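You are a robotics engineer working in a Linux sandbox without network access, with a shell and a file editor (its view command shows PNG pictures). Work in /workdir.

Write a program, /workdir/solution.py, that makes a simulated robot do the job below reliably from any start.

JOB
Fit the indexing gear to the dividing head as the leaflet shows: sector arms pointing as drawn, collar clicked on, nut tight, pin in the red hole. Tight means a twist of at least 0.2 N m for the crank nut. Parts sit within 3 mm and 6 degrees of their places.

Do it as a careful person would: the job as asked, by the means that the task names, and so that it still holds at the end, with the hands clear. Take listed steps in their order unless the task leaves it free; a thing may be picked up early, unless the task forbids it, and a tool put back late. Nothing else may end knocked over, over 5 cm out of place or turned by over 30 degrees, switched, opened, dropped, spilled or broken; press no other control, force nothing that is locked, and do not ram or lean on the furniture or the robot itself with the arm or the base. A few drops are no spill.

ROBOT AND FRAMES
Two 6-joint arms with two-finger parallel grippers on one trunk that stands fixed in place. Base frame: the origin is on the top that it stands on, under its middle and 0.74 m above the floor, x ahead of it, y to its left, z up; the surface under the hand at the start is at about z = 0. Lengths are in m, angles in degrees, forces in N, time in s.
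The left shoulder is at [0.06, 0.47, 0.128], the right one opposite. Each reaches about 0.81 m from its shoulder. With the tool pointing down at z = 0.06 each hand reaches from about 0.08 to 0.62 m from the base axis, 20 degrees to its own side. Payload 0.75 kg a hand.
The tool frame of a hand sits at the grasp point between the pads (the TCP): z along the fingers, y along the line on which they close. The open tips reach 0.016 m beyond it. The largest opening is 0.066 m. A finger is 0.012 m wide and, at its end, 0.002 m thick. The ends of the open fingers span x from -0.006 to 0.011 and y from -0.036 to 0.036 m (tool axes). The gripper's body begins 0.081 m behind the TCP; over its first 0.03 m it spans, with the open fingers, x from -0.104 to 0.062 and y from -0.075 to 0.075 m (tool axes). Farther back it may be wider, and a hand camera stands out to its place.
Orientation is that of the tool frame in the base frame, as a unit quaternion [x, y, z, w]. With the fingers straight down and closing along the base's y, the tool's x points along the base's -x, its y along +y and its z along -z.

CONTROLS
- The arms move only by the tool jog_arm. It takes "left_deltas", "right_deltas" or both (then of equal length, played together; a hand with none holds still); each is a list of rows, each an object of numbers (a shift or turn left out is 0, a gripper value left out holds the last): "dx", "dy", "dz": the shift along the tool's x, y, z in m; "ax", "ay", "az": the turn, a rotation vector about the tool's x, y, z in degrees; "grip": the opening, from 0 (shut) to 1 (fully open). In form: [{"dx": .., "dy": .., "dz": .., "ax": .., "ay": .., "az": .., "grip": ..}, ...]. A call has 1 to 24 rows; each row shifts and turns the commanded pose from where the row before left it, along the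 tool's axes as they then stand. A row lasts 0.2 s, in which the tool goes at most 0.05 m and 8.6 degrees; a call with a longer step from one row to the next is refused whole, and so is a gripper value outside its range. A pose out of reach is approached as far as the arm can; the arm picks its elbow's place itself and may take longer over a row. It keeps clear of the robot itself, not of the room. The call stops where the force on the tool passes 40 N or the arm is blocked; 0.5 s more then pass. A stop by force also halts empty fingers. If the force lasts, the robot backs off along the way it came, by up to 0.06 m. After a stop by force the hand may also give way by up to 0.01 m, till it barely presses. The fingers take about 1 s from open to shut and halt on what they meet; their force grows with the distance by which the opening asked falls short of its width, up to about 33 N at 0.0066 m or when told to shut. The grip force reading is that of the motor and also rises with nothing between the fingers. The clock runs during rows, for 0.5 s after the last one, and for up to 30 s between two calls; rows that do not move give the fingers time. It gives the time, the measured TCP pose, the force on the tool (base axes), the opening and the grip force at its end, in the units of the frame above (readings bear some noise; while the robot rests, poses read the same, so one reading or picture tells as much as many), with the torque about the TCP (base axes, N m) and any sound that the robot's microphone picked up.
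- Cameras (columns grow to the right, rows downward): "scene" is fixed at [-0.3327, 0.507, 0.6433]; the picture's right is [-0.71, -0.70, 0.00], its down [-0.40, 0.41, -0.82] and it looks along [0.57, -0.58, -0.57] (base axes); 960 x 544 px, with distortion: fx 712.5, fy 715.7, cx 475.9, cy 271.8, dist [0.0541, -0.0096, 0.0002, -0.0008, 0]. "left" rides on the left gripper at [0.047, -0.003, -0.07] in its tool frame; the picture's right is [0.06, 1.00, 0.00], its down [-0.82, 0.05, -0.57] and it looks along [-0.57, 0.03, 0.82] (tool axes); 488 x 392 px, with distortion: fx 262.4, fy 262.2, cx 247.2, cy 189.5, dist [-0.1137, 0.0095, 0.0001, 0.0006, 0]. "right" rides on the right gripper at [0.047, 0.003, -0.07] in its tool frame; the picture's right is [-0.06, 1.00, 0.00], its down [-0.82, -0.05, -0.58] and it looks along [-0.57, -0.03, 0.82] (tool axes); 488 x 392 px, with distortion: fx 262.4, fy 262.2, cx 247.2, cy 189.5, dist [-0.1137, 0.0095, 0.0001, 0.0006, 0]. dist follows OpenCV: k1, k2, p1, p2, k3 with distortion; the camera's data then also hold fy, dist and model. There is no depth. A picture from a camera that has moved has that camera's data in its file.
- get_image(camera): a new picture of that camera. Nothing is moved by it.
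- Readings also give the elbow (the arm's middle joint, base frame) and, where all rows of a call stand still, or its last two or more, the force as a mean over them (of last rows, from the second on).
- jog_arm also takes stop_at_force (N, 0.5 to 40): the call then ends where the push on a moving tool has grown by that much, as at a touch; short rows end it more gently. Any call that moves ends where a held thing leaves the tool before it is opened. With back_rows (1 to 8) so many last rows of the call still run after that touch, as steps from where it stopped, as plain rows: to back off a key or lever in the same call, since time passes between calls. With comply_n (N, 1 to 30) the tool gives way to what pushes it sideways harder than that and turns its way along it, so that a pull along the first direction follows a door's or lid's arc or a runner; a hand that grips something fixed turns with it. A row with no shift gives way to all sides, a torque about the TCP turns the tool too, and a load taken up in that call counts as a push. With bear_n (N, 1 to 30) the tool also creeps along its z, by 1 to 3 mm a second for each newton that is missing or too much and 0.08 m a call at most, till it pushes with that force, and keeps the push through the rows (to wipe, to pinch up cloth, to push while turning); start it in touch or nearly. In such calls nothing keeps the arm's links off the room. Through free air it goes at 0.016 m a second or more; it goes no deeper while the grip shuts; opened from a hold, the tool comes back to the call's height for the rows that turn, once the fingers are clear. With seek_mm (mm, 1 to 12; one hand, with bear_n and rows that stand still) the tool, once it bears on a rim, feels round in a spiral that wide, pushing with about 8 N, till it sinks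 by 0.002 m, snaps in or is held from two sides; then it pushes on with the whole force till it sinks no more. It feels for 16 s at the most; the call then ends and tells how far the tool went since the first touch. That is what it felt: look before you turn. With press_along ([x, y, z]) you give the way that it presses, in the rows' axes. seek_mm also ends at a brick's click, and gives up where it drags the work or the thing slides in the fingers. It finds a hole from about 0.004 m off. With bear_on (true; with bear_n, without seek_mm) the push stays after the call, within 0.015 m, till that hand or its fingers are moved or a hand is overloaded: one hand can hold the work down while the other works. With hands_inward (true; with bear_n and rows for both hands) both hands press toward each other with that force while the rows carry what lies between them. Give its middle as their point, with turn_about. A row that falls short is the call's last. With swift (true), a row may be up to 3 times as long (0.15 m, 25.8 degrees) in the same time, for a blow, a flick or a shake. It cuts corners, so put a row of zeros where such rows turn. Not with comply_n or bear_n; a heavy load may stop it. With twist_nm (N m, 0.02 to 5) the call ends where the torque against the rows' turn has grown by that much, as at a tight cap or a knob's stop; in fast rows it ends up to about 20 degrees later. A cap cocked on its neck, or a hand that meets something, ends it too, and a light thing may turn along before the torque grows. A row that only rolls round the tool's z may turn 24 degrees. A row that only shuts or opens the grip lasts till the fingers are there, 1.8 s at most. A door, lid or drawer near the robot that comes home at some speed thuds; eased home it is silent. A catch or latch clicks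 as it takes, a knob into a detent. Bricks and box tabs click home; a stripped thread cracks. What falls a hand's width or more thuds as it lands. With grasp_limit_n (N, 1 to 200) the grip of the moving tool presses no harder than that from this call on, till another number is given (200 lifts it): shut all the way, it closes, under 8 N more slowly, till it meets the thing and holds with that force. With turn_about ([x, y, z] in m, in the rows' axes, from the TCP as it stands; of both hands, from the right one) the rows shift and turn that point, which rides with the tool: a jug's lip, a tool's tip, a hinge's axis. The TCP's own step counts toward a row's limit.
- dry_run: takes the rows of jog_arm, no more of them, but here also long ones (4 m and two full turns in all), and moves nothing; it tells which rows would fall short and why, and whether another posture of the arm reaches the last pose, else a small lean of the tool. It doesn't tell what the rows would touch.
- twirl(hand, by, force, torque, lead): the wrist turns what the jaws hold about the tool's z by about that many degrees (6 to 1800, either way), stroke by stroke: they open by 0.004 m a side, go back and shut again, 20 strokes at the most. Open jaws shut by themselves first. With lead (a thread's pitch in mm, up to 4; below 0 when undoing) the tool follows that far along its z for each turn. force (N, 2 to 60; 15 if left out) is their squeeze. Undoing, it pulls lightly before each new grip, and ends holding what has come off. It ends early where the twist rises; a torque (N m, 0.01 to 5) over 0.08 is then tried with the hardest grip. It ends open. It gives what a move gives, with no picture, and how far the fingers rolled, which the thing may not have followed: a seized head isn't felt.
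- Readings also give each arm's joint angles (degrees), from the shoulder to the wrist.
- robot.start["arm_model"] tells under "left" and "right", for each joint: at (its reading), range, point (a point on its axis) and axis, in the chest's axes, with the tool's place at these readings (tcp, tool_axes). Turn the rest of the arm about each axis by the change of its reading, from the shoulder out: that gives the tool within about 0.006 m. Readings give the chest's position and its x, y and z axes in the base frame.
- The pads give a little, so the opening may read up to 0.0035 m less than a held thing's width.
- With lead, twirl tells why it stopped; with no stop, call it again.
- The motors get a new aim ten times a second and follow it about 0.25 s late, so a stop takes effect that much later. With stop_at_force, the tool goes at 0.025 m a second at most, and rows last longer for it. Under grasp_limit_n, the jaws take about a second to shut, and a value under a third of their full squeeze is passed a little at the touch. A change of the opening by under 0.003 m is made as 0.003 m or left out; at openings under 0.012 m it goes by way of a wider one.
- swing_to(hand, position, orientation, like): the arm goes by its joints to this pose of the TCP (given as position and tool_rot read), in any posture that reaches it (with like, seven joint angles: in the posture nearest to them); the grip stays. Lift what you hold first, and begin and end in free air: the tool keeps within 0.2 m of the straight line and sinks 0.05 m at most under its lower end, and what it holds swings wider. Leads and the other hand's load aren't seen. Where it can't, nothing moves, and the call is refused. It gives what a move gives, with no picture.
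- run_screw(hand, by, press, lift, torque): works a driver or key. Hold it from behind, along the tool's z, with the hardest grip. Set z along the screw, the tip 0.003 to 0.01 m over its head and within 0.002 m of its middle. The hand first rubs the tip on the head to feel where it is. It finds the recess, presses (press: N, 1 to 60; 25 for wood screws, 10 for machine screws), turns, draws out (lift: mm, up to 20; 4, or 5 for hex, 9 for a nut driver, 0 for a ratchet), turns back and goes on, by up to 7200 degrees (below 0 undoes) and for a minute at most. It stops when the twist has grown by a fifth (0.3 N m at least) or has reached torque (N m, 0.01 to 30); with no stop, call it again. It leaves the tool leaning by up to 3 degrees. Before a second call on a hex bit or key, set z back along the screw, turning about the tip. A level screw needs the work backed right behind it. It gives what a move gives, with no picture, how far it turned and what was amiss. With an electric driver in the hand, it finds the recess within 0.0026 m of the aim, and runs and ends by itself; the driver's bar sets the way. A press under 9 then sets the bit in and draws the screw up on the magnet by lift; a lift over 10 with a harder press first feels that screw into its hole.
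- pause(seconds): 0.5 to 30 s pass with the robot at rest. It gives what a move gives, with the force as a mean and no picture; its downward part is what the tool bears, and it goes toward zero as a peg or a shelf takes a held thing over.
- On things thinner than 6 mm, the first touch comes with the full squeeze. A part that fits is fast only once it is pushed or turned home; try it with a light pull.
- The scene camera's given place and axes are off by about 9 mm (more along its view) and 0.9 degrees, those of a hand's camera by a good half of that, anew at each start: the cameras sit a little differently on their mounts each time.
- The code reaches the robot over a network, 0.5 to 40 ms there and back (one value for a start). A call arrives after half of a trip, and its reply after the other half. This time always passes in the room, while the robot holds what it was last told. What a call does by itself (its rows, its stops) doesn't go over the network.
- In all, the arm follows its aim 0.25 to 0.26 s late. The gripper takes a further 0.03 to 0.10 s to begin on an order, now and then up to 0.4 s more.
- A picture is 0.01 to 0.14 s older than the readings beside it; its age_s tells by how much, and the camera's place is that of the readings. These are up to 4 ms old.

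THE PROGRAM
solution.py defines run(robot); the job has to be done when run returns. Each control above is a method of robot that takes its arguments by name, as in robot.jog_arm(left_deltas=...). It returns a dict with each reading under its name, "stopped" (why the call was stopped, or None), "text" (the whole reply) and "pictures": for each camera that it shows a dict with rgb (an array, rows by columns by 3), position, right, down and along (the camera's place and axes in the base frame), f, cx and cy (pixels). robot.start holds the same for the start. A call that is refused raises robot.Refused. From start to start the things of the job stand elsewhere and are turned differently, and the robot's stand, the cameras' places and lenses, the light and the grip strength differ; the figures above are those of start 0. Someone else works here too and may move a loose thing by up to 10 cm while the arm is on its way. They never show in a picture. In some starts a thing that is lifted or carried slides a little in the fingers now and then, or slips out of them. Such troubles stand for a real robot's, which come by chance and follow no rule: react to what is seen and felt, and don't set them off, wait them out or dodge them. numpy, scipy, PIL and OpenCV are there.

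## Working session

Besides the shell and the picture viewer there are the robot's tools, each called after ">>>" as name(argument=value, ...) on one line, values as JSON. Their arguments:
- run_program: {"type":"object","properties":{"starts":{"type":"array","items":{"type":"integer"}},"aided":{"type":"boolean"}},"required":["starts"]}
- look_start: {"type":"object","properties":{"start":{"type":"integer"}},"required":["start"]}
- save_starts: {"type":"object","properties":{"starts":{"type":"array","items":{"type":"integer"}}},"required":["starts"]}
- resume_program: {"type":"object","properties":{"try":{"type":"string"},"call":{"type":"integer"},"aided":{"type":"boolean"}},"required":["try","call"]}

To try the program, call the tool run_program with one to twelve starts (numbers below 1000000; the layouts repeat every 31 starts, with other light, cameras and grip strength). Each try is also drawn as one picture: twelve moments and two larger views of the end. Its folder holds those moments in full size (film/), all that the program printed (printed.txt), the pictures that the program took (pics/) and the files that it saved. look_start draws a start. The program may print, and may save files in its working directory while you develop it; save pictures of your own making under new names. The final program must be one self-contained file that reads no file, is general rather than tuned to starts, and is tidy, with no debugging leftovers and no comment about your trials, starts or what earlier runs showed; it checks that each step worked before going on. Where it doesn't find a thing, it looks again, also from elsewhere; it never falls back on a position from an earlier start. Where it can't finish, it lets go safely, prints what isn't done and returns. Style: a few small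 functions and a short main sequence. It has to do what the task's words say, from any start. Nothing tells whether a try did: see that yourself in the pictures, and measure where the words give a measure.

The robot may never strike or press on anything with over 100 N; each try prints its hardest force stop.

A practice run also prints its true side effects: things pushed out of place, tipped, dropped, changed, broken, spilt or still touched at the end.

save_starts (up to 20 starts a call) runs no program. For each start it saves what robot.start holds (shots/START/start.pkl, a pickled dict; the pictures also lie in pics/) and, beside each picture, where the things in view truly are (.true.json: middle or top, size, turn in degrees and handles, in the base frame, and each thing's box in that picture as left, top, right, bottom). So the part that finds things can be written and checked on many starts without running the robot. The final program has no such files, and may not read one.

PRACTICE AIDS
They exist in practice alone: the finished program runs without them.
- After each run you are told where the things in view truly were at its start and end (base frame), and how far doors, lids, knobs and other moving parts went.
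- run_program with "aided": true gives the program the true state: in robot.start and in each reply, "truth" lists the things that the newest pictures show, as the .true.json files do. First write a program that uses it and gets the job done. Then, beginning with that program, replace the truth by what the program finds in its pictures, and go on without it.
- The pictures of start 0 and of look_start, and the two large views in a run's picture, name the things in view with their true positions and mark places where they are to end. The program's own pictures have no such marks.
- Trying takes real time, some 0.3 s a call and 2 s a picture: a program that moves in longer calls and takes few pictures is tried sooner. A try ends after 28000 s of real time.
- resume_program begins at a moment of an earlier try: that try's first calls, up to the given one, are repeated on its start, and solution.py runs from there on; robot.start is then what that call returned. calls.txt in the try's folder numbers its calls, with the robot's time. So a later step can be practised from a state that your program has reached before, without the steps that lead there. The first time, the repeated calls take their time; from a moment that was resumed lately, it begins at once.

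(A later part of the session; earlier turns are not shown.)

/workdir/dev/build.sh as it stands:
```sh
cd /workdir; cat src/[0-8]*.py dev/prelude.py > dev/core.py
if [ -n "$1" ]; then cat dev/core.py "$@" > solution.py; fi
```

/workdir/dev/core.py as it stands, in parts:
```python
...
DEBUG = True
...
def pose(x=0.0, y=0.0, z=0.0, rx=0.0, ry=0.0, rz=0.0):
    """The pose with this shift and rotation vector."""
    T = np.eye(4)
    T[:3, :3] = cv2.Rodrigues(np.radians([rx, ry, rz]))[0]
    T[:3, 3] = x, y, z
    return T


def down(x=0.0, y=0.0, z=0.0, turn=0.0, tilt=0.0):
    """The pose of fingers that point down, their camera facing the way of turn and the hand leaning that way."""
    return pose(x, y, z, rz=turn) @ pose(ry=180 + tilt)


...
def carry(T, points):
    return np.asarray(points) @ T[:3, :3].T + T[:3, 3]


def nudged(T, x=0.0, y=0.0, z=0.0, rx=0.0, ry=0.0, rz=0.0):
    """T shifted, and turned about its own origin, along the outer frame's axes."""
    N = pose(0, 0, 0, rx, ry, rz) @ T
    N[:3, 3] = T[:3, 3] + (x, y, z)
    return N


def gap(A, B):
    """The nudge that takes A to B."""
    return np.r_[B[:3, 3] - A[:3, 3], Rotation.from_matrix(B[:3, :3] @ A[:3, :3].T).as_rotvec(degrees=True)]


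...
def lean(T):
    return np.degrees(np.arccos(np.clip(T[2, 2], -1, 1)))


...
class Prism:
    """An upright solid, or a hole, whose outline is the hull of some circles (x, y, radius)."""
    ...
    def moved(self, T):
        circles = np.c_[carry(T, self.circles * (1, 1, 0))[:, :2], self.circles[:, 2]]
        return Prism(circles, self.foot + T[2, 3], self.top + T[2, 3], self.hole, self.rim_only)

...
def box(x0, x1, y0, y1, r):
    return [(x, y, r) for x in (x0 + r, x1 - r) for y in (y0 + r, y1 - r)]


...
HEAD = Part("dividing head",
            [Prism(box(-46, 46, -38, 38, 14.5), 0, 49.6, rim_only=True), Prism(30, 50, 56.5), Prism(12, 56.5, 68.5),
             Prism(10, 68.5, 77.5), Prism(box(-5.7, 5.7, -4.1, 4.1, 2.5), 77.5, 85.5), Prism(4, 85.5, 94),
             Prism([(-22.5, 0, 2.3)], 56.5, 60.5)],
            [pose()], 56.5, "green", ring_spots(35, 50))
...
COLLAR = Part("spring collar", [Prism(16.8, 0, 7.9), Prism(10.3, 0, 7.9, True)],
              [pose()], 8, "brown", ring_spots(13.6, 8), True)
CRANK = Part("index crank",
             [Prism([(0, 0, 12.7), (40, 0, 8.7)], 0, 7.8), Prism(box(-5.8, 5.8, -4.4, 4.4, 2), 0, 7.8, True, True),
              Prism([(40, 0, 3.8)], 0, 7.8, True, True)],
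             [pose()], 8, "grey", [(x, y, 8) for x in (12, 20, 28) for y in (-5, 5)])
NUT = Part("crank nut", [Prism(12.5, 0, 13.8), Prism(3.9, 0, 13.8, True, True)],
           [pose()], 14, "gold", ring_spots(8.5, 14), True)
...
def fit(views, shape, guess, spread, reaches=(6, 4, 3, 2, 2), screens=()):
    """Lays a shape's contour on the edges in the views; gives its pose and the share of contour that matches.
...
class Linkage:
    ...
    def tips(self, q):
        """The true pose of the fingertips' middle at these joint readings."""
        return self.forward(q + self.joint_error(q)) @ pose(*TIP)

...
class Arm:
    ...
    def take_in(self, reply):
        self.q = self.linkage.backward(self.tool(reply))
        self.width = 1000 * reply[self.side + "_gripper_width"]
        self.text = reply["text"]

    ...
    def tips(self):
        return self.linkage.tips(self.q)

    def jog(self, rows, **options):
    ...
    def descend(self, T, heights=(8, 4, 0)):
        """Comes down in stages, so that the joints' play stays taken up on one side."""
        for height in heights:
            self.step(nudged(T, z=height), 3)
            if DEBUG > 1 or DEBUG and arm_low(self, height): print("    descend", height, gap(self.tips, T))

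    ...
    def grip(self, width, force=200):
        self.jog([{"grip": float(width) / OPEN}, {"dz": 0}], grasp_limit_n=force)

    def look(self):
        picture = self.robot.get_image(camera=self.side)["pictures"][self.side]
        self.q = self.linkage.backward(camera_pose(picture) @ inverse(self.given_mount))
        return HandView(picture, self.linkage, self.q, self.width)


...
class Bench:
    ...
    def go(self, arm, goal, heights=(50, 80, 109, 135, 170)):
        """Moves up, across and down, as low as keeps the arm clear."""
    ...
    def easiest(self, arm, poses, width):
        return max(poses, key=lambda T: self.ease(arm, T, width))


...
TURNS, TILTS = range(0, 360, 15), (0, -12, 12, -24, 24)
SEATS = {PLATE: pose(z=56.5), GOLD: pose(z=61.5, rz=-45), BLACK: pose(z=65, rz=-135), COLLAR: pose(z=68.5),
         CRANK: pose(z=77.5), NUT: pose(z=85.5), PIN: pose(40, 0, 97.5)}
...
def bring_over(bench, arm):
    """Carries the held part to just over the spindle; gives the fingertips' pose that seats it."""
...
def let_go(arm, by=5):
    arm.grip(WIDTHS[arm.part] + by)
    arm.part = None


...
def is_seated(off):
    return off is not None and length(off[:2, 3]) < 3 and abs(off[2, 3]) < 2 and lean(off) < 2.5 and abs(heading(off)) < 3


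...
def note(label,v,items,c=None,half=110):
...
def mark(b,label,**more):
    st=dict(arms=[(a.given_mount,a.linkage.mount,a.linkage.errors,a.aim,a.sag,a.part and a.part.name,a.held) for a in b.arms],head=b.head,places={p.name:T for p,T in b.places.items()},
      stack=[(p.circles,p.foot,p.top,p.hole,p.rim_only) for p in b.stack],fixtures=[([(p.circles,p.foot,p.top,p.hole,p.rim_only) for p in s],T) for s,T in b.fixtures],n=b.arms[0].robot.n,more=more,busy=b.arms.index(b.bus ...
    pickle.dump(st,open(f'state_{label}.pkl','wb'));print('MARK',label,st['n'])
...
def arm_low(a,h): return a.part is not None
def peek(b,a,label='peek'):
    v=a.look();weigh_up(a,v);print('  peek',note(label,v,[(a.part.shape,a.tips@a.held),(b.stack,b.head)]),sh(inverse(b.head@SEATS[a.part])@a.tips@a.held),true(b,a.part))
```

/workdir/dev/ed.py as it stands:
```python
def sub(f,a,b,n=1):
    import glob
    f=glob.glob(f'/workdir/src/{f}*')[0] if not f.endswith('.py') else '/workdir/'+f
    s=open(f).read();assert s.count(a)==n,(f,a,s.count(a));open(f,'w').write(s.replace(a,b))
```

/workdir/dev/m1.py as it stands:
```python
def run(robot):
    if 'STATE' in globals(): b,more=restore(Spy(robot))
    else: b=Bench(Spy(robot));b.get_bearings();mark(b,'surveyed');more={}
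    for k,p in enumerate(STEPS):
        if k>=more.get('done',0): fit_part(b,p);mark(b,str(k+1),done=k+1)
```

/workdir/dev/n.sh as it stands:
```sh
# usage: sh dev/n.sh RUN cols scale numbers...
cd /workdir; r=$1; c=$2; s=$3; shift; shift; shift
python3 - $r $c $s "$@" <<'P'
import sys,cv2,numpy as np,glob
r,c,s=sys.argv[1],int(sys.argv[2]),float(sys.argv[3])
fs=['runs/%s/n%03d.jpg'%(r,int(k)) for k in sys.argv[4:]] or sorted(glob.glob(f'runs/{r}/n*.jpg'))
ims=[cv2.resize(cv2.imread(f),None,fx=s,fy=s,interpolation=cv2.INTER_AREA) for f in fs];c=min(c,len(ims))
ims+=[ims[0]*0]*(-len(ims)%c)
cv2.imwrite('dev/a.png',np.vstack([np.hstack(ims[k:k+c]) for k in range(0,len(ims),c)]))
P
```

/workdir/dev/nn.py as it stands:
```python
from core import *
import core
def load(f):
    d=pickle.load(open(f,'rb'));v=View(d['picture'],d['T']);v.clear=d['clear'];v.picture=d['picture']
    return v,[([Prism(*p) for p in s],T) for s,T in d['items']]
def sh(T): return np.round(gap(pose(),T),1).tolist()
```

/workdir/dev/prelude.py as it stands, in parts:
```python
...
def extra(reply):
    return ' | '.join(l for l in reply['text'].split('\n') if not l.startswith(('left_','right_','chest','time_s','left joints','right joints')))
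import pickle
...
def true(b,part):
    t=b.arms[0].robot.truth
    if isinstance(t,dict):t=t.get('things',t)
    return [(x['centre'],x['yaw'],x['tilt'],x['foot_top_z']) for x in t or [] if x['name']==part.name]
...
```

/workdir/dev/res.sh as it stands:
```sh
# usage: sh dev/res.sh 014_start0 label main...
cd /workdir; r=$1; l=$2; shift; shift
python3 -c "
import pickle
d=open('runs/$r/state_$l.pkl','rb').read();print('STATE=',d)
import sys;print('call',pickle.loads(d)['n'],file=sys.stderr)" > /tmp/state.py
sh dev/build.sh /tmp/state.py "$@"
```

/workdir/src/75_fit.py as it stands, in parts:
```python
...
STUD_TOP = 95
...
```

>>> resume_program(try="014_start0", call=51, aided=true)

```text
start 0: the program ran to its end; ended at 217 s after 112 calls; force stops 0; side effects: none; picture: runs/019_start0/film.png
truly, at the start (base frame, m): index plate middle [0.275, 0.201, 0.027], turned -17.0 degrees; gold sector arm middle [0.323, -0.137, 0.022], turned -106.0 degrees; black sector arm middle [0.301, -0.214, 0.022], turned -106.0 degrees; index crank middle [0.345, 0.005, 0.004], turned 87.0 degrees; index pin middle [0.107, -0.005, 0.008], turned -148.0 degrees; spring collar middle [0.175, 0.25, 0.004], turned 20.0 degrees; crank nut middle [0.08, 0.123, 0.007], turned -113.0 degrees; arm rest middle [0.313, -0.172, 0.008], turned -106.0 degrees; disc rest middle [0.275, 0.201, 0.012], turned -52.0 degrees; leaflet middle [0.522, 0.043, 0.133], turned -88.0 degrees; pin block middle [0.11, -0.3, 0.015], turned -90.0 degrees
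truly, at the end (base frame, m): index plate middle [0.19, 0.01, 0.059], turned -89.0 degrees; gold sector arm middle [0.18, 0.0, 0.067], turned -135.0 degrees; black sector arm middle [0.18, 0.019, 0.071], turned 135.0 degrees; index crank middle [0.345, 0.005, 0.004], turned 87.0 degrees; index pin middle [0.107, -0.005, 0.008], turned -148.0 degrees; spring collar middle [0.175, 0.25, 0.004], turned 20.0 degrees; crank nut middle [0.08, 0.123, 0.007], turned -113.0 degrees; disc rest middle [0.275, 0.201, 0.012], turned -52.0 degrees; arm rest middle [0.313, -0.172, 0.008], turned -106.0 degrees; leaflet middle [0.522, 0.043, 0.133], turned -88.0 degrees; pin block middle [0.11, -0.3, 0.015], turned -90.0 degrees
 descend 28.5 [  0.2   0.2 -31.3   0.2   0.   -0.2]
  inspect 5 [0.5, 0.0, 9.3, -6.3, -13.3, -0.7] 0.84 [([0.19, 0.011, 0.068], -90.0, 15, [0.05, 0.086])]
  inspect 6 [-0.2, -0.1, 2.0, -0.2, 4.7, -5.4] 0.98 [([0.19, 0.01, 0.061], -95.0, 5, [0.054, 0.068])]
  inspect 7 [0.5, 0.3, -0.1, -0.0, -0.1, 1.2] 0.97 [([0.19, 0.01, 0.059], -89.0, 0, [0.056, 0.061])]
MARK 1 101
take gold sector arm right [ 52.5  24.8  93.8  -0.9  62.3 -16.9] 0 46.4
  close 8 [-0.3 -0.2 -0.5 -0.1  0.2  0.4] 0.81
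  close 9 [ 0.2 -0.  -0.2 -0.   0.2  0.1] 0.8
  close 10 [-0.4 -0.   0.1 -0.1  0.1 -0.1] 0.79
  held [ 0.1  0.2 -0.5  0.5 -0.  -0. ] 0.79 36.5
  grasp [ 0.5  0.2 -1.3 -0.7 -0.1  0. ]
  held [-0.3  0.1  0.7  1.3 -1.  -0.2] 0.75 36.5
  head [-0.4  0.2 -0.6  0.  -0.1  0.1] 0.9
  sight 12
    descend 42.5 [ -0.6  -0.2 -40.2   1.    0.1   0.1]
    descend 37.5 [  1.1  -0.6 -37.8  -0.   -0.3   0.2]
    descend 22 [ -0.5  -1.1 -24.3  -0.6   0.2  -0.1]
    descend 14 [  0.    0.6 -14.3  -0.3   0.2  -0.1]
    descend 9 [  0.2   0.2 -10.7  -0.2   0.   -0. ]
    descend 4 [ 0.2 -0.2 -4.6 -0.1 -0.2  0. ]
    descend 0 [ 0.3 -0.4 -1.5 -0.1 -0.2  0. ]
  held [ 0.7  0.  -2.  -1.6  4.8  0.4] 0.7 36.5
  peek 13 [0.7, -0.2, 3.3, -2.0, -4.8, -0.3] [([0.18, 0.0, 0.069], -135.0, 2, [0.062, 0.075])]
  head [-0.1 -0.1  0.1 -0.1  0.  -0.2] 0.89
  inspect 14 [-0.1, -0.3, -0.2, 1.3, -2.1, -0.6] 0.85 [([0.18, 0.001, 0.067], -136.0, 0, [0.061, 0.072])]
MARK 2 132
take black sector arm right [ 48.   13.2 112.6  -0.9  55.  -21.5] 0 14.8
  close 15 [-0.3 -0.4 -0.2 -0.   0.   0.4] 0.76
  close 16 [ 0.1  0.3  0.1 -0.1 -0.   0. ] 0.74
  close 17 [-0.1 -0.1  0.3 -0.  -0.  -0. ] 0.69
  held [-0.2  1.5  0.5  0.2 -1.5 -1.1] 0.65 36.5
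  grasp [-0.1  0.2 -0.7 -0.3 -1.5 -1. ]
  held [ 0.2  0.  -0.5  1.6 -5.5  1.1] 0.76 36.5
  head [ 0.1  0.4 -0.   0.  -0.1 -0.1] 0.88
  sight 19
    descend 39.0 [  0.5   0.3 -35.9   0.4  -0.   -0.3]
    descend 34.0 [ -0.4  -1.2 -34.3  -0.    0.1  -0.2]
    descend 22 [ -0.6   1.  -22.6  -0.3  -0.2   0.4]
    descend 14 [ -1.4  -0.2 -15.2   0.    0.2   0.2]
    descend 9 [-0.2 -0.2 -9.7 -0.1 -0.  -0.3]
    descend 4 [-0.3 -0.3 -4.3 -0.2  0.  -0.1]
    descend 0 [-0.1 -0.1 -2.8 -0.2  0.   0. ]
  held [ 0.1  0.1 -0.2 -2.1  1.  -0.3] 0.65 36.5
  peek 20 [0.1, -0.0, 2.9, -2.3, -1.0, 0.0] [([0.18, 0.02, 0.073], 135.0, 2, [0.067, 0.08])]
  head [-0.  -0.2 -0.  -0.   0.  -0. ] 0.9
  inspect 21 [0.2, 0.0, -0.2, 1.1, -0.8, 0.1] 0.84 [([0.18, 0.019, 0.071], 135.0, 0, [0.065, 0.076])]
MARK 3 163
```

```bash
cd /workdir && sh dev/n.sh 019_start0 4 0.8 5 11 12 13 14 18 19 21
```

```text
(no output)
```

View /workdir/dev/a.png

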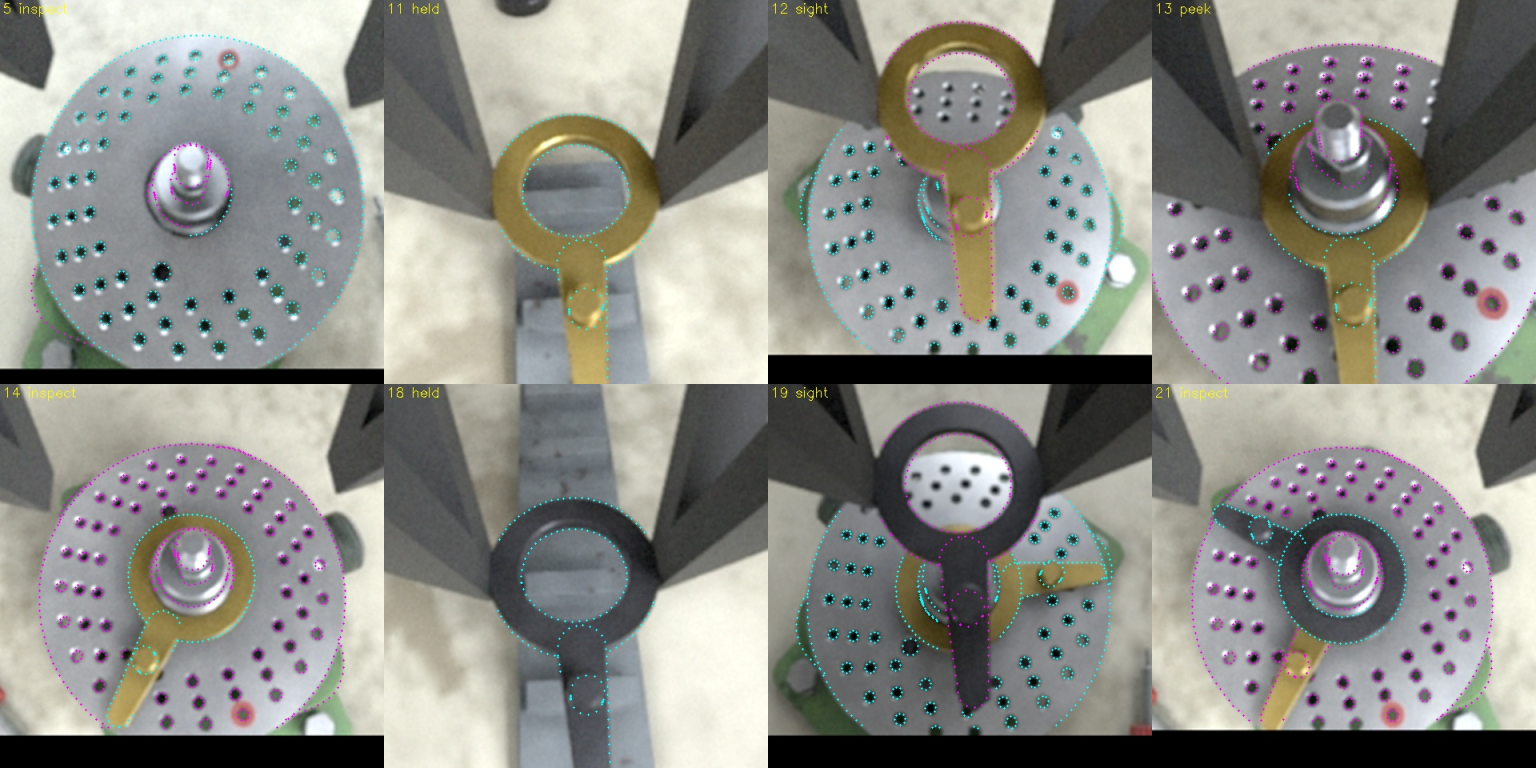

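```bash
cd /workdir && cat > /tmp/e.py <<'E'
from ed import sub
sub('50','''    def rise(self''','''    def press(self, force, rows=10, **options):
        """Bears straight down with a force."""
        self.jog([{"dz": 0}] * rows, bear_n=force, press_along=(-self.tips[2, :3]).tolist(), **options)
        self.aim = self.q

    def rise(self''')
sub('75','''STEPS = {''','''def put_on_collar(bench, arm):
    goal = bring_over(bench, arm)
    arm.descend(goal, (20, 14, 11))
    if DEBUG: peek(bench, arm)
    arm.descend(goal, (5, 0))
    if DEBUG: peek(bench, arm)
    arm.press(12)
    if DEBUG: peek(bench, arm)
    arm.press(28)
    if DEBUG: peek(bench, arm)
    let_go(arm, 6)


def put_on_crank(bench, arm):
    goal = bring_over(bench, arm)
    if DEBUG: peek(bench, arm)
    arm.descend(goal, (11, 6, 0))
    if DEBUG: peek(bench, arm)
    if gap(arm.tips, goal)[2] < -3:
        arm.press(8, seek_mm=3)
        if DEBUG: peek(bench, arm)
    let_go(arm, 6)


def put_on_nut(bench, arm):
    goal = bring_over(bench, arm)
    if DEBUG: peek(bench, arm)
    arm.descend(goal, (10, 5))
    if DEBUG: peek(bench, arm); mark(bench, "nut_on")
    raise SystemExit


STEPS = {''')
sub('75','''BLACK: (put_on_sector, settle_sector)}''','''BLACK: (put_on_sector, settle_sector),
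         COLLAR: (put_on_collar, settle_sector), CRANK: (put_on_crank, settle_sector), NUT: (put_on_nut, settle_sector)}''')
sub('70','spread = (2, 2, 2, 4, 4, 0.01','spread = (2, 2, 2, 0.5, 0.7, 0.01')
sub('50','if DEBUG > 1 or DEBUG and arm_low(self, height)','if DEBUG > 1')
E
./py /tmp/e.py; sh dev/res.sh 019_start0 3 dev/m1.py
```

```text
call 163
```

>>> resume_program(try="019_start0", call=163, aided=true)

```text
start 0: the program crashed; ended at 289 s after 54 calls; force stops 1, the hardest at 40 N; side effects: none; picture: runs/020_start0/film.png
truly, at the start (base frame, m): index plate middle [0.275, 0.201, 0.027], turned -17.0 degrees; gold sector arm middle [0.323, -0.137, 0.022], turned -106.0 degrees; black sector arm middle [0.301, -0.214, 0.022], turned -106.0 degrees; index crank middle [0.345, 0.005, 0.004], turned 87.0 degrees; index pin middle [0.107, -0.005, 0.008], turned -148.0 degrees; spring collar middle [0.175, 0.25, 0.004], turned 20.0 degrees; crank nut middle [0.08, 0.123, 0.007], turned -113.0 degrees; arm rest middle [0.313, -0.172, 0.008], turned -106.0 degrees; disc rest middle [0.275, 0.201, 0.012], turned -52.0 degrees; leaflet middle [0.522, 0.043, 0.133], turned -88.0 degrees; pin block middle [0.11, -0.3, 0.015], turned -90.0 degrees
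truly, at the end (base frame, m): index plate middle [0.19, 0.01, 0.059], turned -89.0 degrees; gold sector arm middle [0.18, 0.0, 0.067], turned -135.0 degrees; black sector arm middle [0.18, 0.019, 0.071], turned 136.0 degrees; index crank middle [0.345, 0.005, 0.004], turned 87.0 degrees; index pin middle [0.107, -0.005, 0.008], turned -148.0 degrees; spring collar middle [0.19, 0.01, 0.075], turned -11.0 degrees; crank nut middle [0.08, 0.123, 0.007], turned -113.0 degrees; arm rest middle [0.313, -0.172, 0.008], turned -106.0 degrees; disc rest middle [0.275, 0.201, 0.012], turned -52.0 degrees; pin block middle [0.11, -0.3, 0.015], turned -90.0 degrees; leaflet middle [0.522, 0.043, 0.133], turned -88.0 degrees
take spring collar left [-62.9  -3.9 139.2  -0.4  43.7   3.9] 0 32.2
  close 0 [ 0.2 -0.4  0.1 -0.   0.  -0. ] 0.0
take spring collar left [-50.8 -11.9 147.9  -0.4  43.    0. ] 0 32.1
  close 1 [ 0.2 -0.7 -0.1 -0.1  0.  -0. ] 0.94
  close 2 [ 0.   0.2  0.1 -0.   0.1 -0. ] 0.93
  close 3 [-0.2 -0.2  0.3  0.   0.1 -0. ] 0.93
  held [ 0.2  0.2  0.   0.  -0.2  0. ] 0.97 32.7
  grasp [-0.6  0.7 -1.6  0.4  0.2  0.3]
  held [-0.1  0.   0.2 -0.2 -0.3 -0. ] 1.0 32.7
  head [ 0.4 -0.1  0.6  0.1  0.   0.1] 0.79
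  sight 5
  held [ 0.4  0.  -0.4  0.   0.3  0. ] 0.85 32.7
  peek 6 [0.5, 1.1, 10.9, -0.1, 0.1, 60.2] [([0.191, 0.01, 0.083], -9.0, 0, [0.079, 0.087])]
  held [ 0.1  0.  -0.   0.2  0.3  0. ] 0.84 32.7
  peek 7 [0.1, -0.1, 2.3, -0.2, 0.3, 60.1] [([0.19, 0.01, 0.075], -9.0, 0, [0.071, 0.079])]
  held [ 0.3 -0.  -0.6  0.2  0.3  0. ] 0.78 32.7
  peek 8 [0.2, 0.0, 2.1, -0.3, 0.5, 60.1] [([0.19, 0.01, 0.075], -10.0, 0, [0.071, 0.079])]
   [211 jog_arm] stops so far: 1, the hardest at 40 N | stopped in row 10 (left hand): the force on the tool passed its limit at 40 N (the readings are from after the stop); the commanded pose is now the measured one
  stop [-74.  27.  79.  -0.  72.   3.] [-74.  27.  78.  -0.  74.   3.]
  held [ 0.5 -0.  -1.1  0.1  0.4 -0. ] 0.78 32.7
  peek 9 [0.2, 0.1, 2.2, -0.6, -0.0, 60.0] [([0.19, 0.01, 0.075], -11.0, 0, [0.071, 0.079])]
   [213 jog_arm] stops so far: 1, the hardest at 40 N
   [214 jog_arm] stops so far: 1, the hardest at 40 N
   [215 jog_arm] stops so far: 1, the hardest at 40 N
   [216 jog_arm] stops so far: 1, the hardest at 40 N
  head [ 0.1  0.1  0.1  0.   0.  -0. ] 0.83
  inspect 10 [-0.2, -0.2, 2.7, -1.4, 1.4, -0.0] 0.91 [([0.19, 0.01, 0.075], -11.0, 0, [0.071, 0.079])]
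Traceback (most recent call last):
  File "solution.py", line 1049, in run
    if k>=more.get('done',0): fit_part(b,p);mark(b,str(k+1),done=k+1)
                              ~~~~~~~~^^^^^
  File "solution.py", line 989, in fit_part
    settle(bench, bench.busy, part, off)
    ~~~~~~^^^^^^^^^^^^^^^^^^^^^^^^^^^^^^
  File "solution.py", line 937, in settle_sector
    raise NotImplementedError
NotImplementedError
```

```bash
cd /workdir && cat > /tmp/e.py <<'E'
from ed import sub
s=open('src/75_fit.py').read()
a=s.index('def put_on_collar');b=s.index('def put_on_crank')
s=s[:a]+'''def put_on_collar(bench, arm):
    arm.descend(bring_over(bench, arm), (20, 14, 11, 6, 1))
    let_go(arm, 6)
    if DEBUG: mark(bench, "collar_on", done=3)


def settle_collar(bench, arm, part, off):
    """Presses on the collar's face with both fingertips."""
    top = (SEATS[part] @ off)[2, 3] + part.face
    goal = bench.easiest(arm, [bench.head @ down(0, 0, top, a) for a in TURNS], 25)
    arm.descend(goal, [STUD_TOP + 6 - top])
    arm.grip(25)
    arm.descend(goal, (12, 7, 3, -1))
    for force in (8, 14, 20, 26):
        arm.press(force)
        if DEBUG: print(force, gap(goal, arm.tips), true(bench, part), [l for l in arm.text.split("\\n") if "force" in l and arm.side in l])
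        if "click" in arm.text:
            break


'''+s[b:]
open('src/75_fit.py','w').write(s)
sub('75','COLLAR: (put_on_collar, settle_sector)','COLLAR: (put_on_collar, settle_collar)')
sub('dev/prelude.py',"'left joints','right joints')","'left joints','right joints','stops so far')")
E
./py /tmp/e.py; sh dev/res.sh 019_start0 3 dev/m1.py
```

```text
call 163
```

>>> resume_program(try="019_start0", call=163, aided=true)

```text
start 0: the program crashed; ended at 353 s after 97 calls; force stops 0; side effects: none; picture: runs/021_start0/film.png
truly, at the start (base frame, m): index plate middle [0.275, 0.201, 0.027], turned -17.0 degrees; gold sector arm middle [0.323, -0.137, 0.022], turned -106.0 degrees; black sector arm middle [0.301, -0.214, 0.022], turned -106.0 degrees; index crank middle [0.345, 0.005, 0.004], turned 87.0 degrees; index pin middle [0.107, -0.005, 0.008], turned -148.0 degrees; spring collar middle [0.175, 0.25, 0.004], turned 20.0 degrees; crank nut middle [0.08, 0.123, 0.007], turned -113.0 degrees; arm rest middle [0.313, -0.172, 0.008], turned -106.0 degrees; disc rest middle [0.275, 0.201, 0.012], turned -52.0 degrees; leaflet middle [0.522, 0.043, 0.133], turned -88.0 degrees; pin block middle [0.11, -0.3, 0.015], turned -90.0 degrees
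truly, at the end (base frame, m): index plate middle [0.19, 0.01, 0.059], turned -89.0 degrees; gold sector arm middle [0.18, 0.0, 0.067], turned -135.0 degrees; black sector arm middle [0.18, 0.019, 0.071], turned 135.0 degrees; index crank middle [0.19, -0.008, 0.082], turned -90.0 degrees; index pin middle [0.107, -0.005, 0.008], turned -148.0 degrees; spring collar middle [0.19, 0.01, 0.074], turned -11.0 degrees; crank nut middle [0.08, 0.123, 0.007], turned -113.0 degrees; arm rest middle [0.313, -0.172, 0.008], turned -106.0 degrees; disc rest middle [0.275, 0.201, 0.012], turned -52.0 degrees; pin block middle [0.11, -0.3, 0.015], turned -90.0 degrees; leaflet middle [0.522, 0.043, 0.133], turned -88.0 degrees
3, 2.5, 0.1, -1.4, -0.0] 0.92 [([0.19, 0.01, 0.075], -11.0, 0, [0.071, 0.079])]
8 [ 0.5 -0.3  0.6 -0.3 -0.1  0. ] [([0.19, 0.01, 0.075], -11.0, 0, [0.071, 0.079])] ['left_wrist_force: [1.3, -4.8, 12.2]', 'left_mean force: [1.82, -5.8, 13.28]', 'left_finger_force: 0.0']
14 [ 0.4 -0.4  0.6 -0.4 -0.1  0.1] [([0.19, 0.01, 0.075], -11.0, 0, [0.071, 0.079])] ['left_wrist_force: [1.8, -4.3, 16.7]', 'left_mean force: [1.84, -6.13, 18.4]', 'left_finger_force: 0.2']
20 [ 0.4 -0.4  0.6 -0.9 -0.4  0. ] [([0.19, 0.01, 0.075], -11.0, 0, [0.071, 0.079])] ['left_wrist_force: [0.5, -1.9, 24.5]', 'left_mean force: [1.06, -2.76, 23.78]', 'left_finger_force: 0.0']
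   [222 jog_arm] heard: snap
26 [ 0.1 -0.  -0.3 -1.3 -0.5 -0.1] [([0.19, 0.01, 0.074], -11.0, 0, [0.07, 0.078])] ['left_wrist_force: [-0.3, 2.3, 29.2]', 'left_mean force: [0.19, 0.27, 30.1]', 'left_finger_force: 0.1']
  head [-0.2 -0.   0.3 -0.1  0.1 -0. ] 0.83
  inspect 7 [-0.1, -0.3, 1.5, -1.0, 0.8, 0.0] 0.87 [([0.19, 0.01, 0.074], -11.0, 0, [0.07, 0.078])]
MARK 4 227
take index crank left [ -59.4   47.5   55.7   -0.4   75.7 -143.6] 0 24.4
  close 8 [-0.1  0.   0.  -0.2  0.  -0.5] 0.92
  close 9 [ 0.3 -0.1  0.2 -0.2 -0.   0.1] 0.93
  close 10 [-0.1  0.2  0.2 -0.1  0.  -0. ] 0.88
  held [ 0.2  3.1 -0.3  0.1 -0.1  3.7] 0.86 24.5
  grasp [-0.2  0.2 -1.7  0.2 -0.3  3.3]
  held [ 0.1 -0.1 -0.5 -0.2  0.2 -0.3] 0.93 24.5
  head [ 0.   0.2 -0.2  0.2 -0.   0. ] 0.8
  sight 12
  held [ 0.2  0.  -0.3 -0.   0.2  0.1] 0.94 24.5
  peek 13 [0.6, -0.2, 24.5, -0.1, -0.5, -0.2] [([0.19, -0.009, 0.105], -90.0, 1, [0.101, 0.11])]
  held [ 0.2  0.  -0.1  0.1  0.2  0.2] 0.81 24.5
  peek 14 [-0.1, -0.1, 1.7, 0.0, 0.5, 0.0] [([0.19, -0.008, 0.082], -90.0, 0, [0.078, 0.086])]
  head [-0.   0.2  0.2 -0.1 -0.  -0. ] 0.83
  inspect 15 [-0.4, 0.0, 1.8, 1.4, 2.4, 0.3] 0.93 [([0.19, -0.008, 0.082], -90.0, 1, [0.077, 0.086])]
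Traceback (most recent call last):
  File "solution.py", line 1056, in run
    if k>=more.get('done',0): fit_part(b,p);mark(b,str(k+1),done=k+1)
                              ~~~~~~~~^^^^^
  File "solution.py", line 996, in fit_part
    settle(bench, bench.busy, part, off)
    ~~~~~~^^^^^^^^^^^^^^^^^^^^^^^^^^^^^^
  File "solution.py", line 937, in settle_sector
    raise NotImplementedError
NotImplementedError
```

```bash
cd /workdir
cat > /tmp/e.py <<'E'
from ed import sub
sub('25','''Prism(12, 56.5, 68.5),
             Prism(10, 68.5, 77.5), Prism(box(-5.7, 5.7, -4.1, 4.1, 2.5), 77.5, 85.5), Prism(4, 85.5, 94),''','''Prism(11.8, 56.5, 68.5),
             Prism(10, 70, 77.5), Prism(box(-5.7, 5.7, -4.1, 4.1, 2.5), 78, 85.5), Prism(4, 85.5, 94),''')
sub('70','COLLAR: pose(z=68.5)','COLLAR: pose(z=70)')
sub('70','CRANK: pose(z=77.5), NUT: pose(z=85.5)','CRANK: pose(z=78), NUT: pose(z=86)')
sub('75','"click" in','"snap" in')
E
./py /tmp/e.py; sh dev/build.sh
cat > /tmp/t.py <<'E'
from nn import *
import os,core
fs=['018_start0/n005','019_start0/n013','021_start0/n013','021_start0/n015']
L=[load('runs/%s.pkl'%f) for f in fs]
os.makedirs('runs/tmp',exist_ok=True);os.chdir('runs/tmp');os.system('rm -f n*')
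v,it=L[0];H=it[0][1]@pose(z=-56.5);note('a',v,[(HEAD.shape[2:6],H)],carry(H,(0,0,78)),42)
v,it=L[1];H,_=fit([v],it[1][0],it[1][1],(2,2,1,.3,.3,1),screens=[it[0]]);note('a',v,[(HEAD.shape[2:6],H)],carry(H,(0,0,78)),55)
for v,it in L[2:]: note('c',v,it[:1],carry(it[0][1],(18,0,4)),90)
E
./py /tmp/t.py; sh dev/n.sh tmp 2 1
```

```text
(no output)
```

View /workdir/dev/a.png

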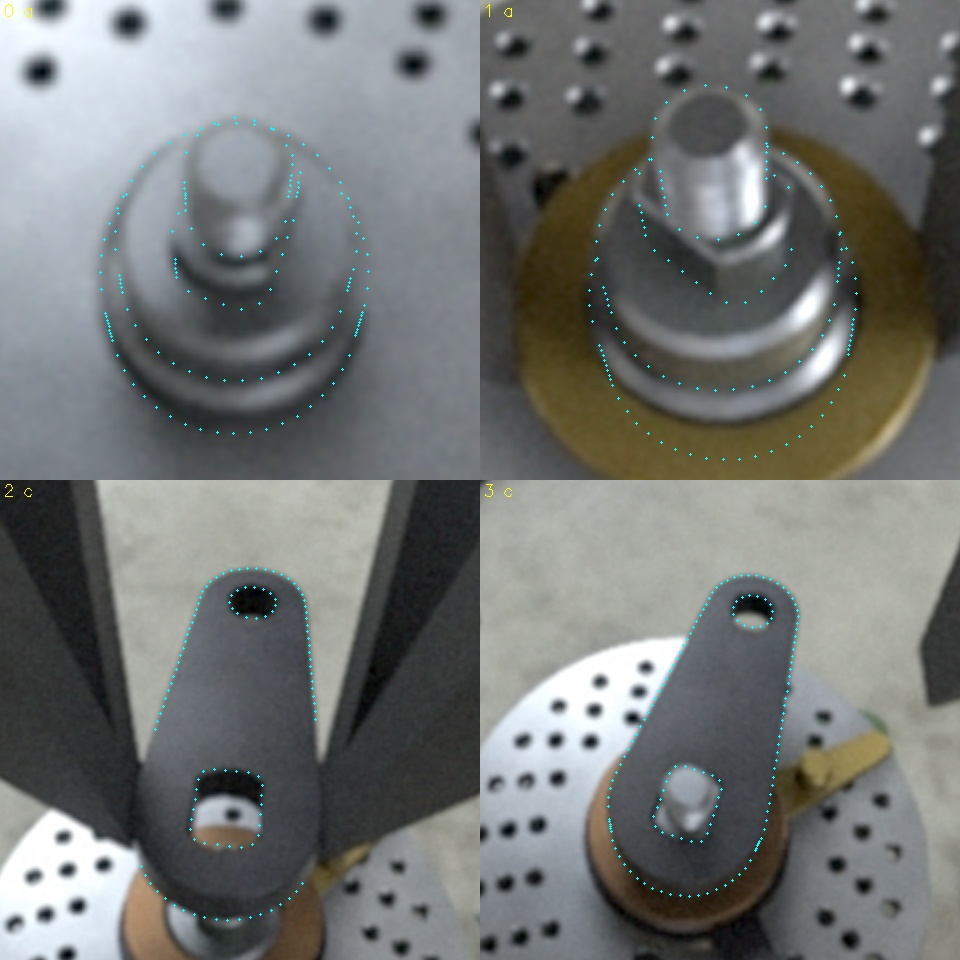

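```bash
cd /workdir && cat > /tmp/e.py <<'E'
from ed import sub
sub('75','lean(off) < 2.5','lean(off) < 4')
sub('75','''    raise SystemExit
''','''    for by in (180, 720, 1800, 1800):
        reply = arm.robot.twirl(hand=arm.side, by=by, force=20, torque=0.3, lead=1.25)
        arm.take_in(reply)
        print(gap(goal, arm.tips), arm.q, arm.width)
        view = arm.look(); note("twirl", view, [(NUT.shape, bench.head @ SEATS[NUT])]); print(true(bench, NUT), true(bench, CRANK))
    raise SystemExit
''')
sub('dev/m1.py',"    for k,p in","    b.stack=list(HEAD.shape)+b.stack[7:-2]+[p.moved(SEATS[COLLAR]) for p in COLLAR.shape]\n    for k,p in")
E
./py /tmp/e.py; sh dev/res.sh 021_start0 4 dev/m1.py
```

```text
call 227
```

>>> resume_program(try="021_start0", call=227, aided=true)

```text
start 0: the program crashed; ended at 355 s after 34 calls; force stops 0; side effects: none; picture: runs/022_start0/film.png
truly, at the start (base frame, m): index plate middle [0.275, 0.201, 0.027], turned -17.0 degrees; gold sector arm middle [0.323, -0.137, 0.022], turned -106.0 degrees; black sector arm middle [0.301, -0.214, 0.022], turned -106.0 degrees; index crank middle [0.345, 0.005, 0.004], turned 87.0 degrees; index pin middle [0.107, -0.005, 0.008], turned -148.0 degrees; spring collar middle [0.175, 0.25, 0.004], turned 20.0 degrees; crank nut middle [0.08, 0.123, 0.007], turned -113.0 degrees; arm rest middle [0.313, -0.172, 0.008], turned -106.0 degrees; disc rest middle [0.275, 0.201, 0.012], turned -52.0 degrees; leaflet middle [0.522, 0.043, 0.133], turned -88.0 degrees; pin block middle [0.11, -0.3, 0.015], turned -90.0 degrees
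truly, at the end (base frame, m): index plate middle [0.19, 0.01, 0.059], turned -89.0 degrees; gold sector arm middle [0.18, 0.0, 0.067], turned -135.0 degrees; black sector arm middle [0.18, 0.019, 0.071], turned 135.0 degrees; index crank middle [0.189, -0.008, 0.082], turned -92.0 degrees; index pin middle [0.107, -0.005, 0.008], turned -148.0 degrees; spring collar middle [0.19, 0.01, 0.074], turned -11.0 degrees; crank nut middle [0.08, 0.123, 0.007], turned -113.0 degrees; arm rest middle [0.313, -0.172, 0.008], turned -106.0 degrees; disc rest middle [0.275, 0.201, 0.012], turned -52.0 degrees; pin block middle [0.11, -0.3, 0.015], turned -90.0 degrees; leaflet middle [0.522, 0.043, 0.133], turned -88.0 degrees
take index crank left [ -59.4   47.5   55.7   -0.4   75.7 -143.6] 0 24.4
  close 0 [-0.   0.1 -0.  -0.2 -0.  -0.4] 0.93
  close 1 [ 0.  -0.1  0.1 -0.1 -0.  -0. ] 0.92
  close 2 [ 0.  -0.   0.5 -0.1 -0.   0.1] 0.89
  held [ 0.4 -0.   0.  -0.  -0.1  0.2] 0.88 24.7
  grasp [ 0.3  0.  -0.3 -0.1 -0.1  0.1]
  held [ 0.  -0.  -0.4 -0.   0.1 -0.1] 0.92 24.7
  head [ 0.2  0.3 -0.2  0.1 -0.1  0. ] 0.79
  sight 4
  held [ 0.2 -0.1 -0.2  0.1  0.1 -0.2] 0.89 24.7
  peek 5 [0.3, 0.3, 22.5, 0.1, 0.2, 0.4] [([0.191, -0.008, 0.103], -90.0, 1, [0.099, 0.108])]
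  held [ 1.7  0.2 -2.4  0.   9.3  2.3] 0.86 24.7
  peek 6 [-1.0, 0.1, 5.2, -0.3, 9.3, -2.1] [([0.189, -0.008, 0.082], -92.0, 7, [0.074, 0.089])]
  head [-0.  -0.3  0.  -0.1 -0.1 -0. ] 0.85
  inspect 7 [-0.7, -0.2, 3.4, 0.6, 7.3, -1.7] 0.91 [([0.189, -0.008, 0.082], -92.0, 6, [0.074, 0.089])]
Traceback (most recent call last):
  File "solution.py", line 1062, in run
    if k>=more.get('done',0): fit_part(b,p);mark(b,str(k+1),done=k+1)
                              ~~~~~~~~^^^^^
  File "solution.py", line 1001, in fit_part
    settle(bench, bench.busy, part, off)
    ~~~~~~^^^^^^^^^^^^^^^^^^^^^^^^^^^^^^
  File "solution.py", line 937, in settle_sector
    raise NotImplementedError
NotImplementedError
```

```bash
cd /workdir && cat > /tmp/e.py <<'E'
from ed import sub
s=open('src/75_fit.py').read()
a=s.index('def settle_collar');b=s.index('def put_on_crank')
s=s[:a]+'''def touch_face(bench, arm, part, off, width, turns):
    """Sets both fingertips on a part's face, either side of the spindle."""
    top = (SEATS[part] @ off)[2, 3] + part.face
    goal = bench.easiest(arm, [bench.head @ down(0, 0, top, a) for a in turns], width)
    bench.go(arm, nudged(goal, z=STUD_TOP + 14 - top))
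    arm.grip(width)
    arm.descend(goal, (12, 7, 3, -1))


def settle_collar(bench, arm, part, off):
    touch_face(bench, arm, part, off, 25, TURNS)
    for force in (12, 19, 24, 28, 30):
        arm.press(force)
        if "snap" in arm.text:
            break


def settle_crank(bench, arm, part, off):
    touch_face(bench, arm, part, off, 16, (0, 180))
    arm.press(6)
    if DEBUG: arm.look(); print(true(bench, part))


'''+s[b:]
open('src/75_fit.py','w').write(s)
sub('75','CRANK: (put_on_crank, settle_sector)','CRANK: (put_on_crank, settle_crank)')
E
./py /tmp/e.py; sh dev/res.sh 021_start0 4 dev/m1.py
```

```text
call 227
```

>>> resume_program(try="021_start0", call=227, aided=true)

```text
start 0: the program ran to its end; ended at 485 s after 65 calls; force stops 0; side effects: dv nut is still touched; picture: runs/023_start0/film.png
truly, at the start (base frame, m): index plate middle [0.275, 0.201, 0.027], turned -17.0 degrees; gold sector arm middle [0.323, -0.137, 0.022], turned -106.0 degrees; black sector arm middle [0.301, -0.214, 0.022], turned -106.0 degrees; index crank middle [0.345, 0.005, 0.004], turned 87.0 degrees; index pin middle [0.107, -0.005, 0.008], turned -148.0 degrees; spring collar middle [0.175, 0.25, 0.004], turned 20.0 degrees; crank nut middle [0.08, 0.123, 0.007], turned -113.0 degrees; arm rest middle [0.313, -0.172, 0.008], turned -106.0 degrees; disc rest middle [0.275, 0.201, 0.012], turned -52.0 degrees; leaflet middle [0.522, 0.043, 0.133], turned -88.0 degrees; pin block middle [0.11, -0.3, 0.015], turned -90.0 degrees
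truly, at the end (base frame, m): index plate middle [0.19, 0.01, 0.059], turned -89.0 degrees; gold sector arm middle [0.18, 0.0, 0.067], turned -135.0 degrees; black sector arm middle [0.18, 0.019, 0.071], turned 135.0 degrees; index crank middle [0.19, -0.008, 0.082], turned -90.0 degrees; index pin middle [0.107, -0.005, 0.008], turned -148.0 degrees; spring collar middle [0.19, 0.01, 0.074], turned -11.0 degrees; crank nut middle [0.19, 0.01, 0.1], turned 52.0 degrees; disc rest middle [0.275, 0.201, 0.012], turned -52.0 degrees; arm rest middle [0.313, -0.172, 0.008], turned -106.0 degrees; pin block middle [0.11, -0.3, 0.015], turned -90.0 degrees; leaflet middle [0.522, 0.043, 0.133], turned -88.0 degrees
2 -0.4  0.1 -0.1 -0.   0.1] 0.9
  held [ 0.  -0.3 -0.5  0.  -0.1 -0.6] 0.89 24.5
  grasp [ 0.1 -0.1  0.9 -0.1  0.2 -0.7]
  held [-0.5 -0.3  1.  -0.1  0.6  2. ] 0.95 24.7
  head [ 0.4  0.3  0.   0.1 -0.1  0.1] 0.79
  sight 4
  held [ 0.4 -0.  -0.6 -0.1  0.5 -0.1] 0.89 24.7
  peek 5 [-0.7, 0.7, 22.7, 0.1, 0.3, 0.4] [([0.191, -0.007, 0.105], -90.0, 1, [0.1, 0.109])]
  held [ 0.3  0.1 -0.2  0.1  0.4  0.5] 0.84 24.7
  peek 6 [0.1, -0.3, 0.2, -0.2, 0.8, -0.5] [([0.19, -0.008, 0.082], -90.0, 1, [0.077, 0.086])]
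  head [-0.3 -0.3 -0.1 -0.2 -0.1 -0.1] 0.84
  inspect 7 [-0.4, -0.0, 1.5, 0.6, 2.6, -0.1] 0.9 [([0.19, -0.008, 0.082], -90.0, 1, [0.077, 0.086])]
MARK 5 261
take crank nut left [-87.1  10.7 118.6  -0.4  49.6  -7.2] 0 31.9
  close 8 [ 0.4 -0.8 -0.8 -0.2  0.  -0. ] 0.8
  close 9 [-0.2  0.2  0.8 -0.1 -0.  -0. ] 0.75
  close 10 [ 0.2 -0.1 -0.1 -0.1 -0.  -0. ] 0.68
  held [-2.7  0.2  3.   0.   0.1 -0. ] 0.81 24.5
  grasp [-0.8  2.4  1.1  0.  -0.2 -0.2]
  held [-0.2 -0.1  0.3 -0.   0.1  0. ] 0.8 24.5
  head [ 0.1  0.2  0.5 -0.   0.   0. ] 0.83
  sight 12
  held [ 0.  -0.2 -0.1 -0.   0.   0. ] 0.85 24.5
  peek 13 [0.4, 0.2, 13.0, 0.2, -0.1, 90.2] [([0.189, 0.014, 0.11], -111.0, 0, [0.103, 0.117])]
  held [ 0.3  0.2 -0.4 -0.   0.   0. ] 0.82 24.5
  peek 14 [-0.1, -0.1, 8.2, -0.1, -0.4, 89.8] [([0.189, 0.014, 0.105], -112.0, 1, [0.098, 0.112])]
MARK nut_on 284
   [285 twirl] fingers rolled: 157.0 | strokes: 5 | stopped: the arm has no room for the strokes
[   2.6   -7.7    6.2    1.5   -1.3 -171.6] [-74.6  24.3  77.4   0.2  76.4 175.3] 25.1
[([0.19, 0.01, 0.1], 52.0, 0, [0.093, 0.107])] [([0.19, -0.008, 0.082], -90.0, 1, [0.077, 0.086])]
   [287 twirl] fingers rolled: 3.0 | strokes: 3 | stopped: the arm has no room for the strokes
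[   2.8   -8.2    6.4    2.8   -1.2 -172.1] [-75.   24.4  77.4   1.   76.4 175.3] 25.1
[([0.19, 0.01, 0.1], 52.0, 0, [0.093, 0.107])] [([0.19, -0.008, 0.082], -90.0, 1, [0.077, 0.086])]
   [289 twirl] fingers rolled: 3.0 | strokes: 3 | stopped: the arm has no room for the strokes
[   2.9   -8.9    6.2    3.8   -1.4 -172.5] [-75.3  24.4  77.4   1.6  76.1 175.3] 25.3
[([0.19, 0.01, 0.1], 52.0, 0, [0.093, 0.107])] [([0.19, -0.008, 0.082], -90.0, 1, [0.077, 0.086])]
   [291 twirl] fingers rolled: 3.0 | strokes: 3 | stopped: the arm has no room for the strokes
[   3.    -9.     5.9    5.    -1.2 -173.1] [-75.6  24.3  77.6   2.5  75.9 175.3] 25.3
[([0.19, 0.01, 0.1], 52.0, 0, [0.093, 0.107])] [([0.19, -0.008, 0.082], -90.0, 1, [0.077, 0.086])]
```

```bash
cd /workdir && tail -10 runs/023_start0/calls.txt; sh dev/n.sh 023_start0 3 1 9 10 11 12 14 15; python3 -c "
import pickle;d=pickle.load(open('shots/0/start.pkl','rb'));m=d['arm_model']['left'];print([(j['range']) for j in m['joints']] if 'joints' in m else m)"
```

```text
283 380.9 s jog_arm
284 380.9 s get_image
285 416.5 s twirl
286 416.5 s get_image
287 439.4 s twirl
288 439.4 s get_image
289 462.4 s twirl
290 462.5 s get_image
291 485.3 s twirl
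292 485.3 s get_image
{'at': [50.61, 11.5, 0.0, 66.03, 0.0, 103.09, 50.5], 'range': [[-175.0, 175.0], [-104.0, 70.0], [0.0, 0.0], [2.0, 178.0], [-175.0, 175.0], [-105.0, 126.0], [-175.0, 175.0]], 'point': [[0.06, 0.47, -0.048], [0.06, 0.47, 0.0], [0.06, 0.47, 0.0], [0.135, 0.3787, 0.2821], [0.2589, 0.2278, 0.3253], [0.3209, 0.1523, 0.3469], [0.3201, 0.1532, 0.2422]], 'axis': [[0.0, 0.0, -1.0], [0.7729, 0.6346, 0.0], [0.0, 0.0, 0.0], [0.7729, 0.6346, 0.0], [-0.6196, 0.7546, -0.216], [0.7729, 0.6346, 0.0], [0.0068, -0.0083, 0.9999]], 'slides': [False, False, False, False, False, False, False], 'tcp': [0.3196, 0.154, 0.1472], 'tool_axes': [[-1.0, 0.0012, 0.006], [0.0012, 1.0, 0.0083], [-0.006, 0.0083, -0.9999]]}
```

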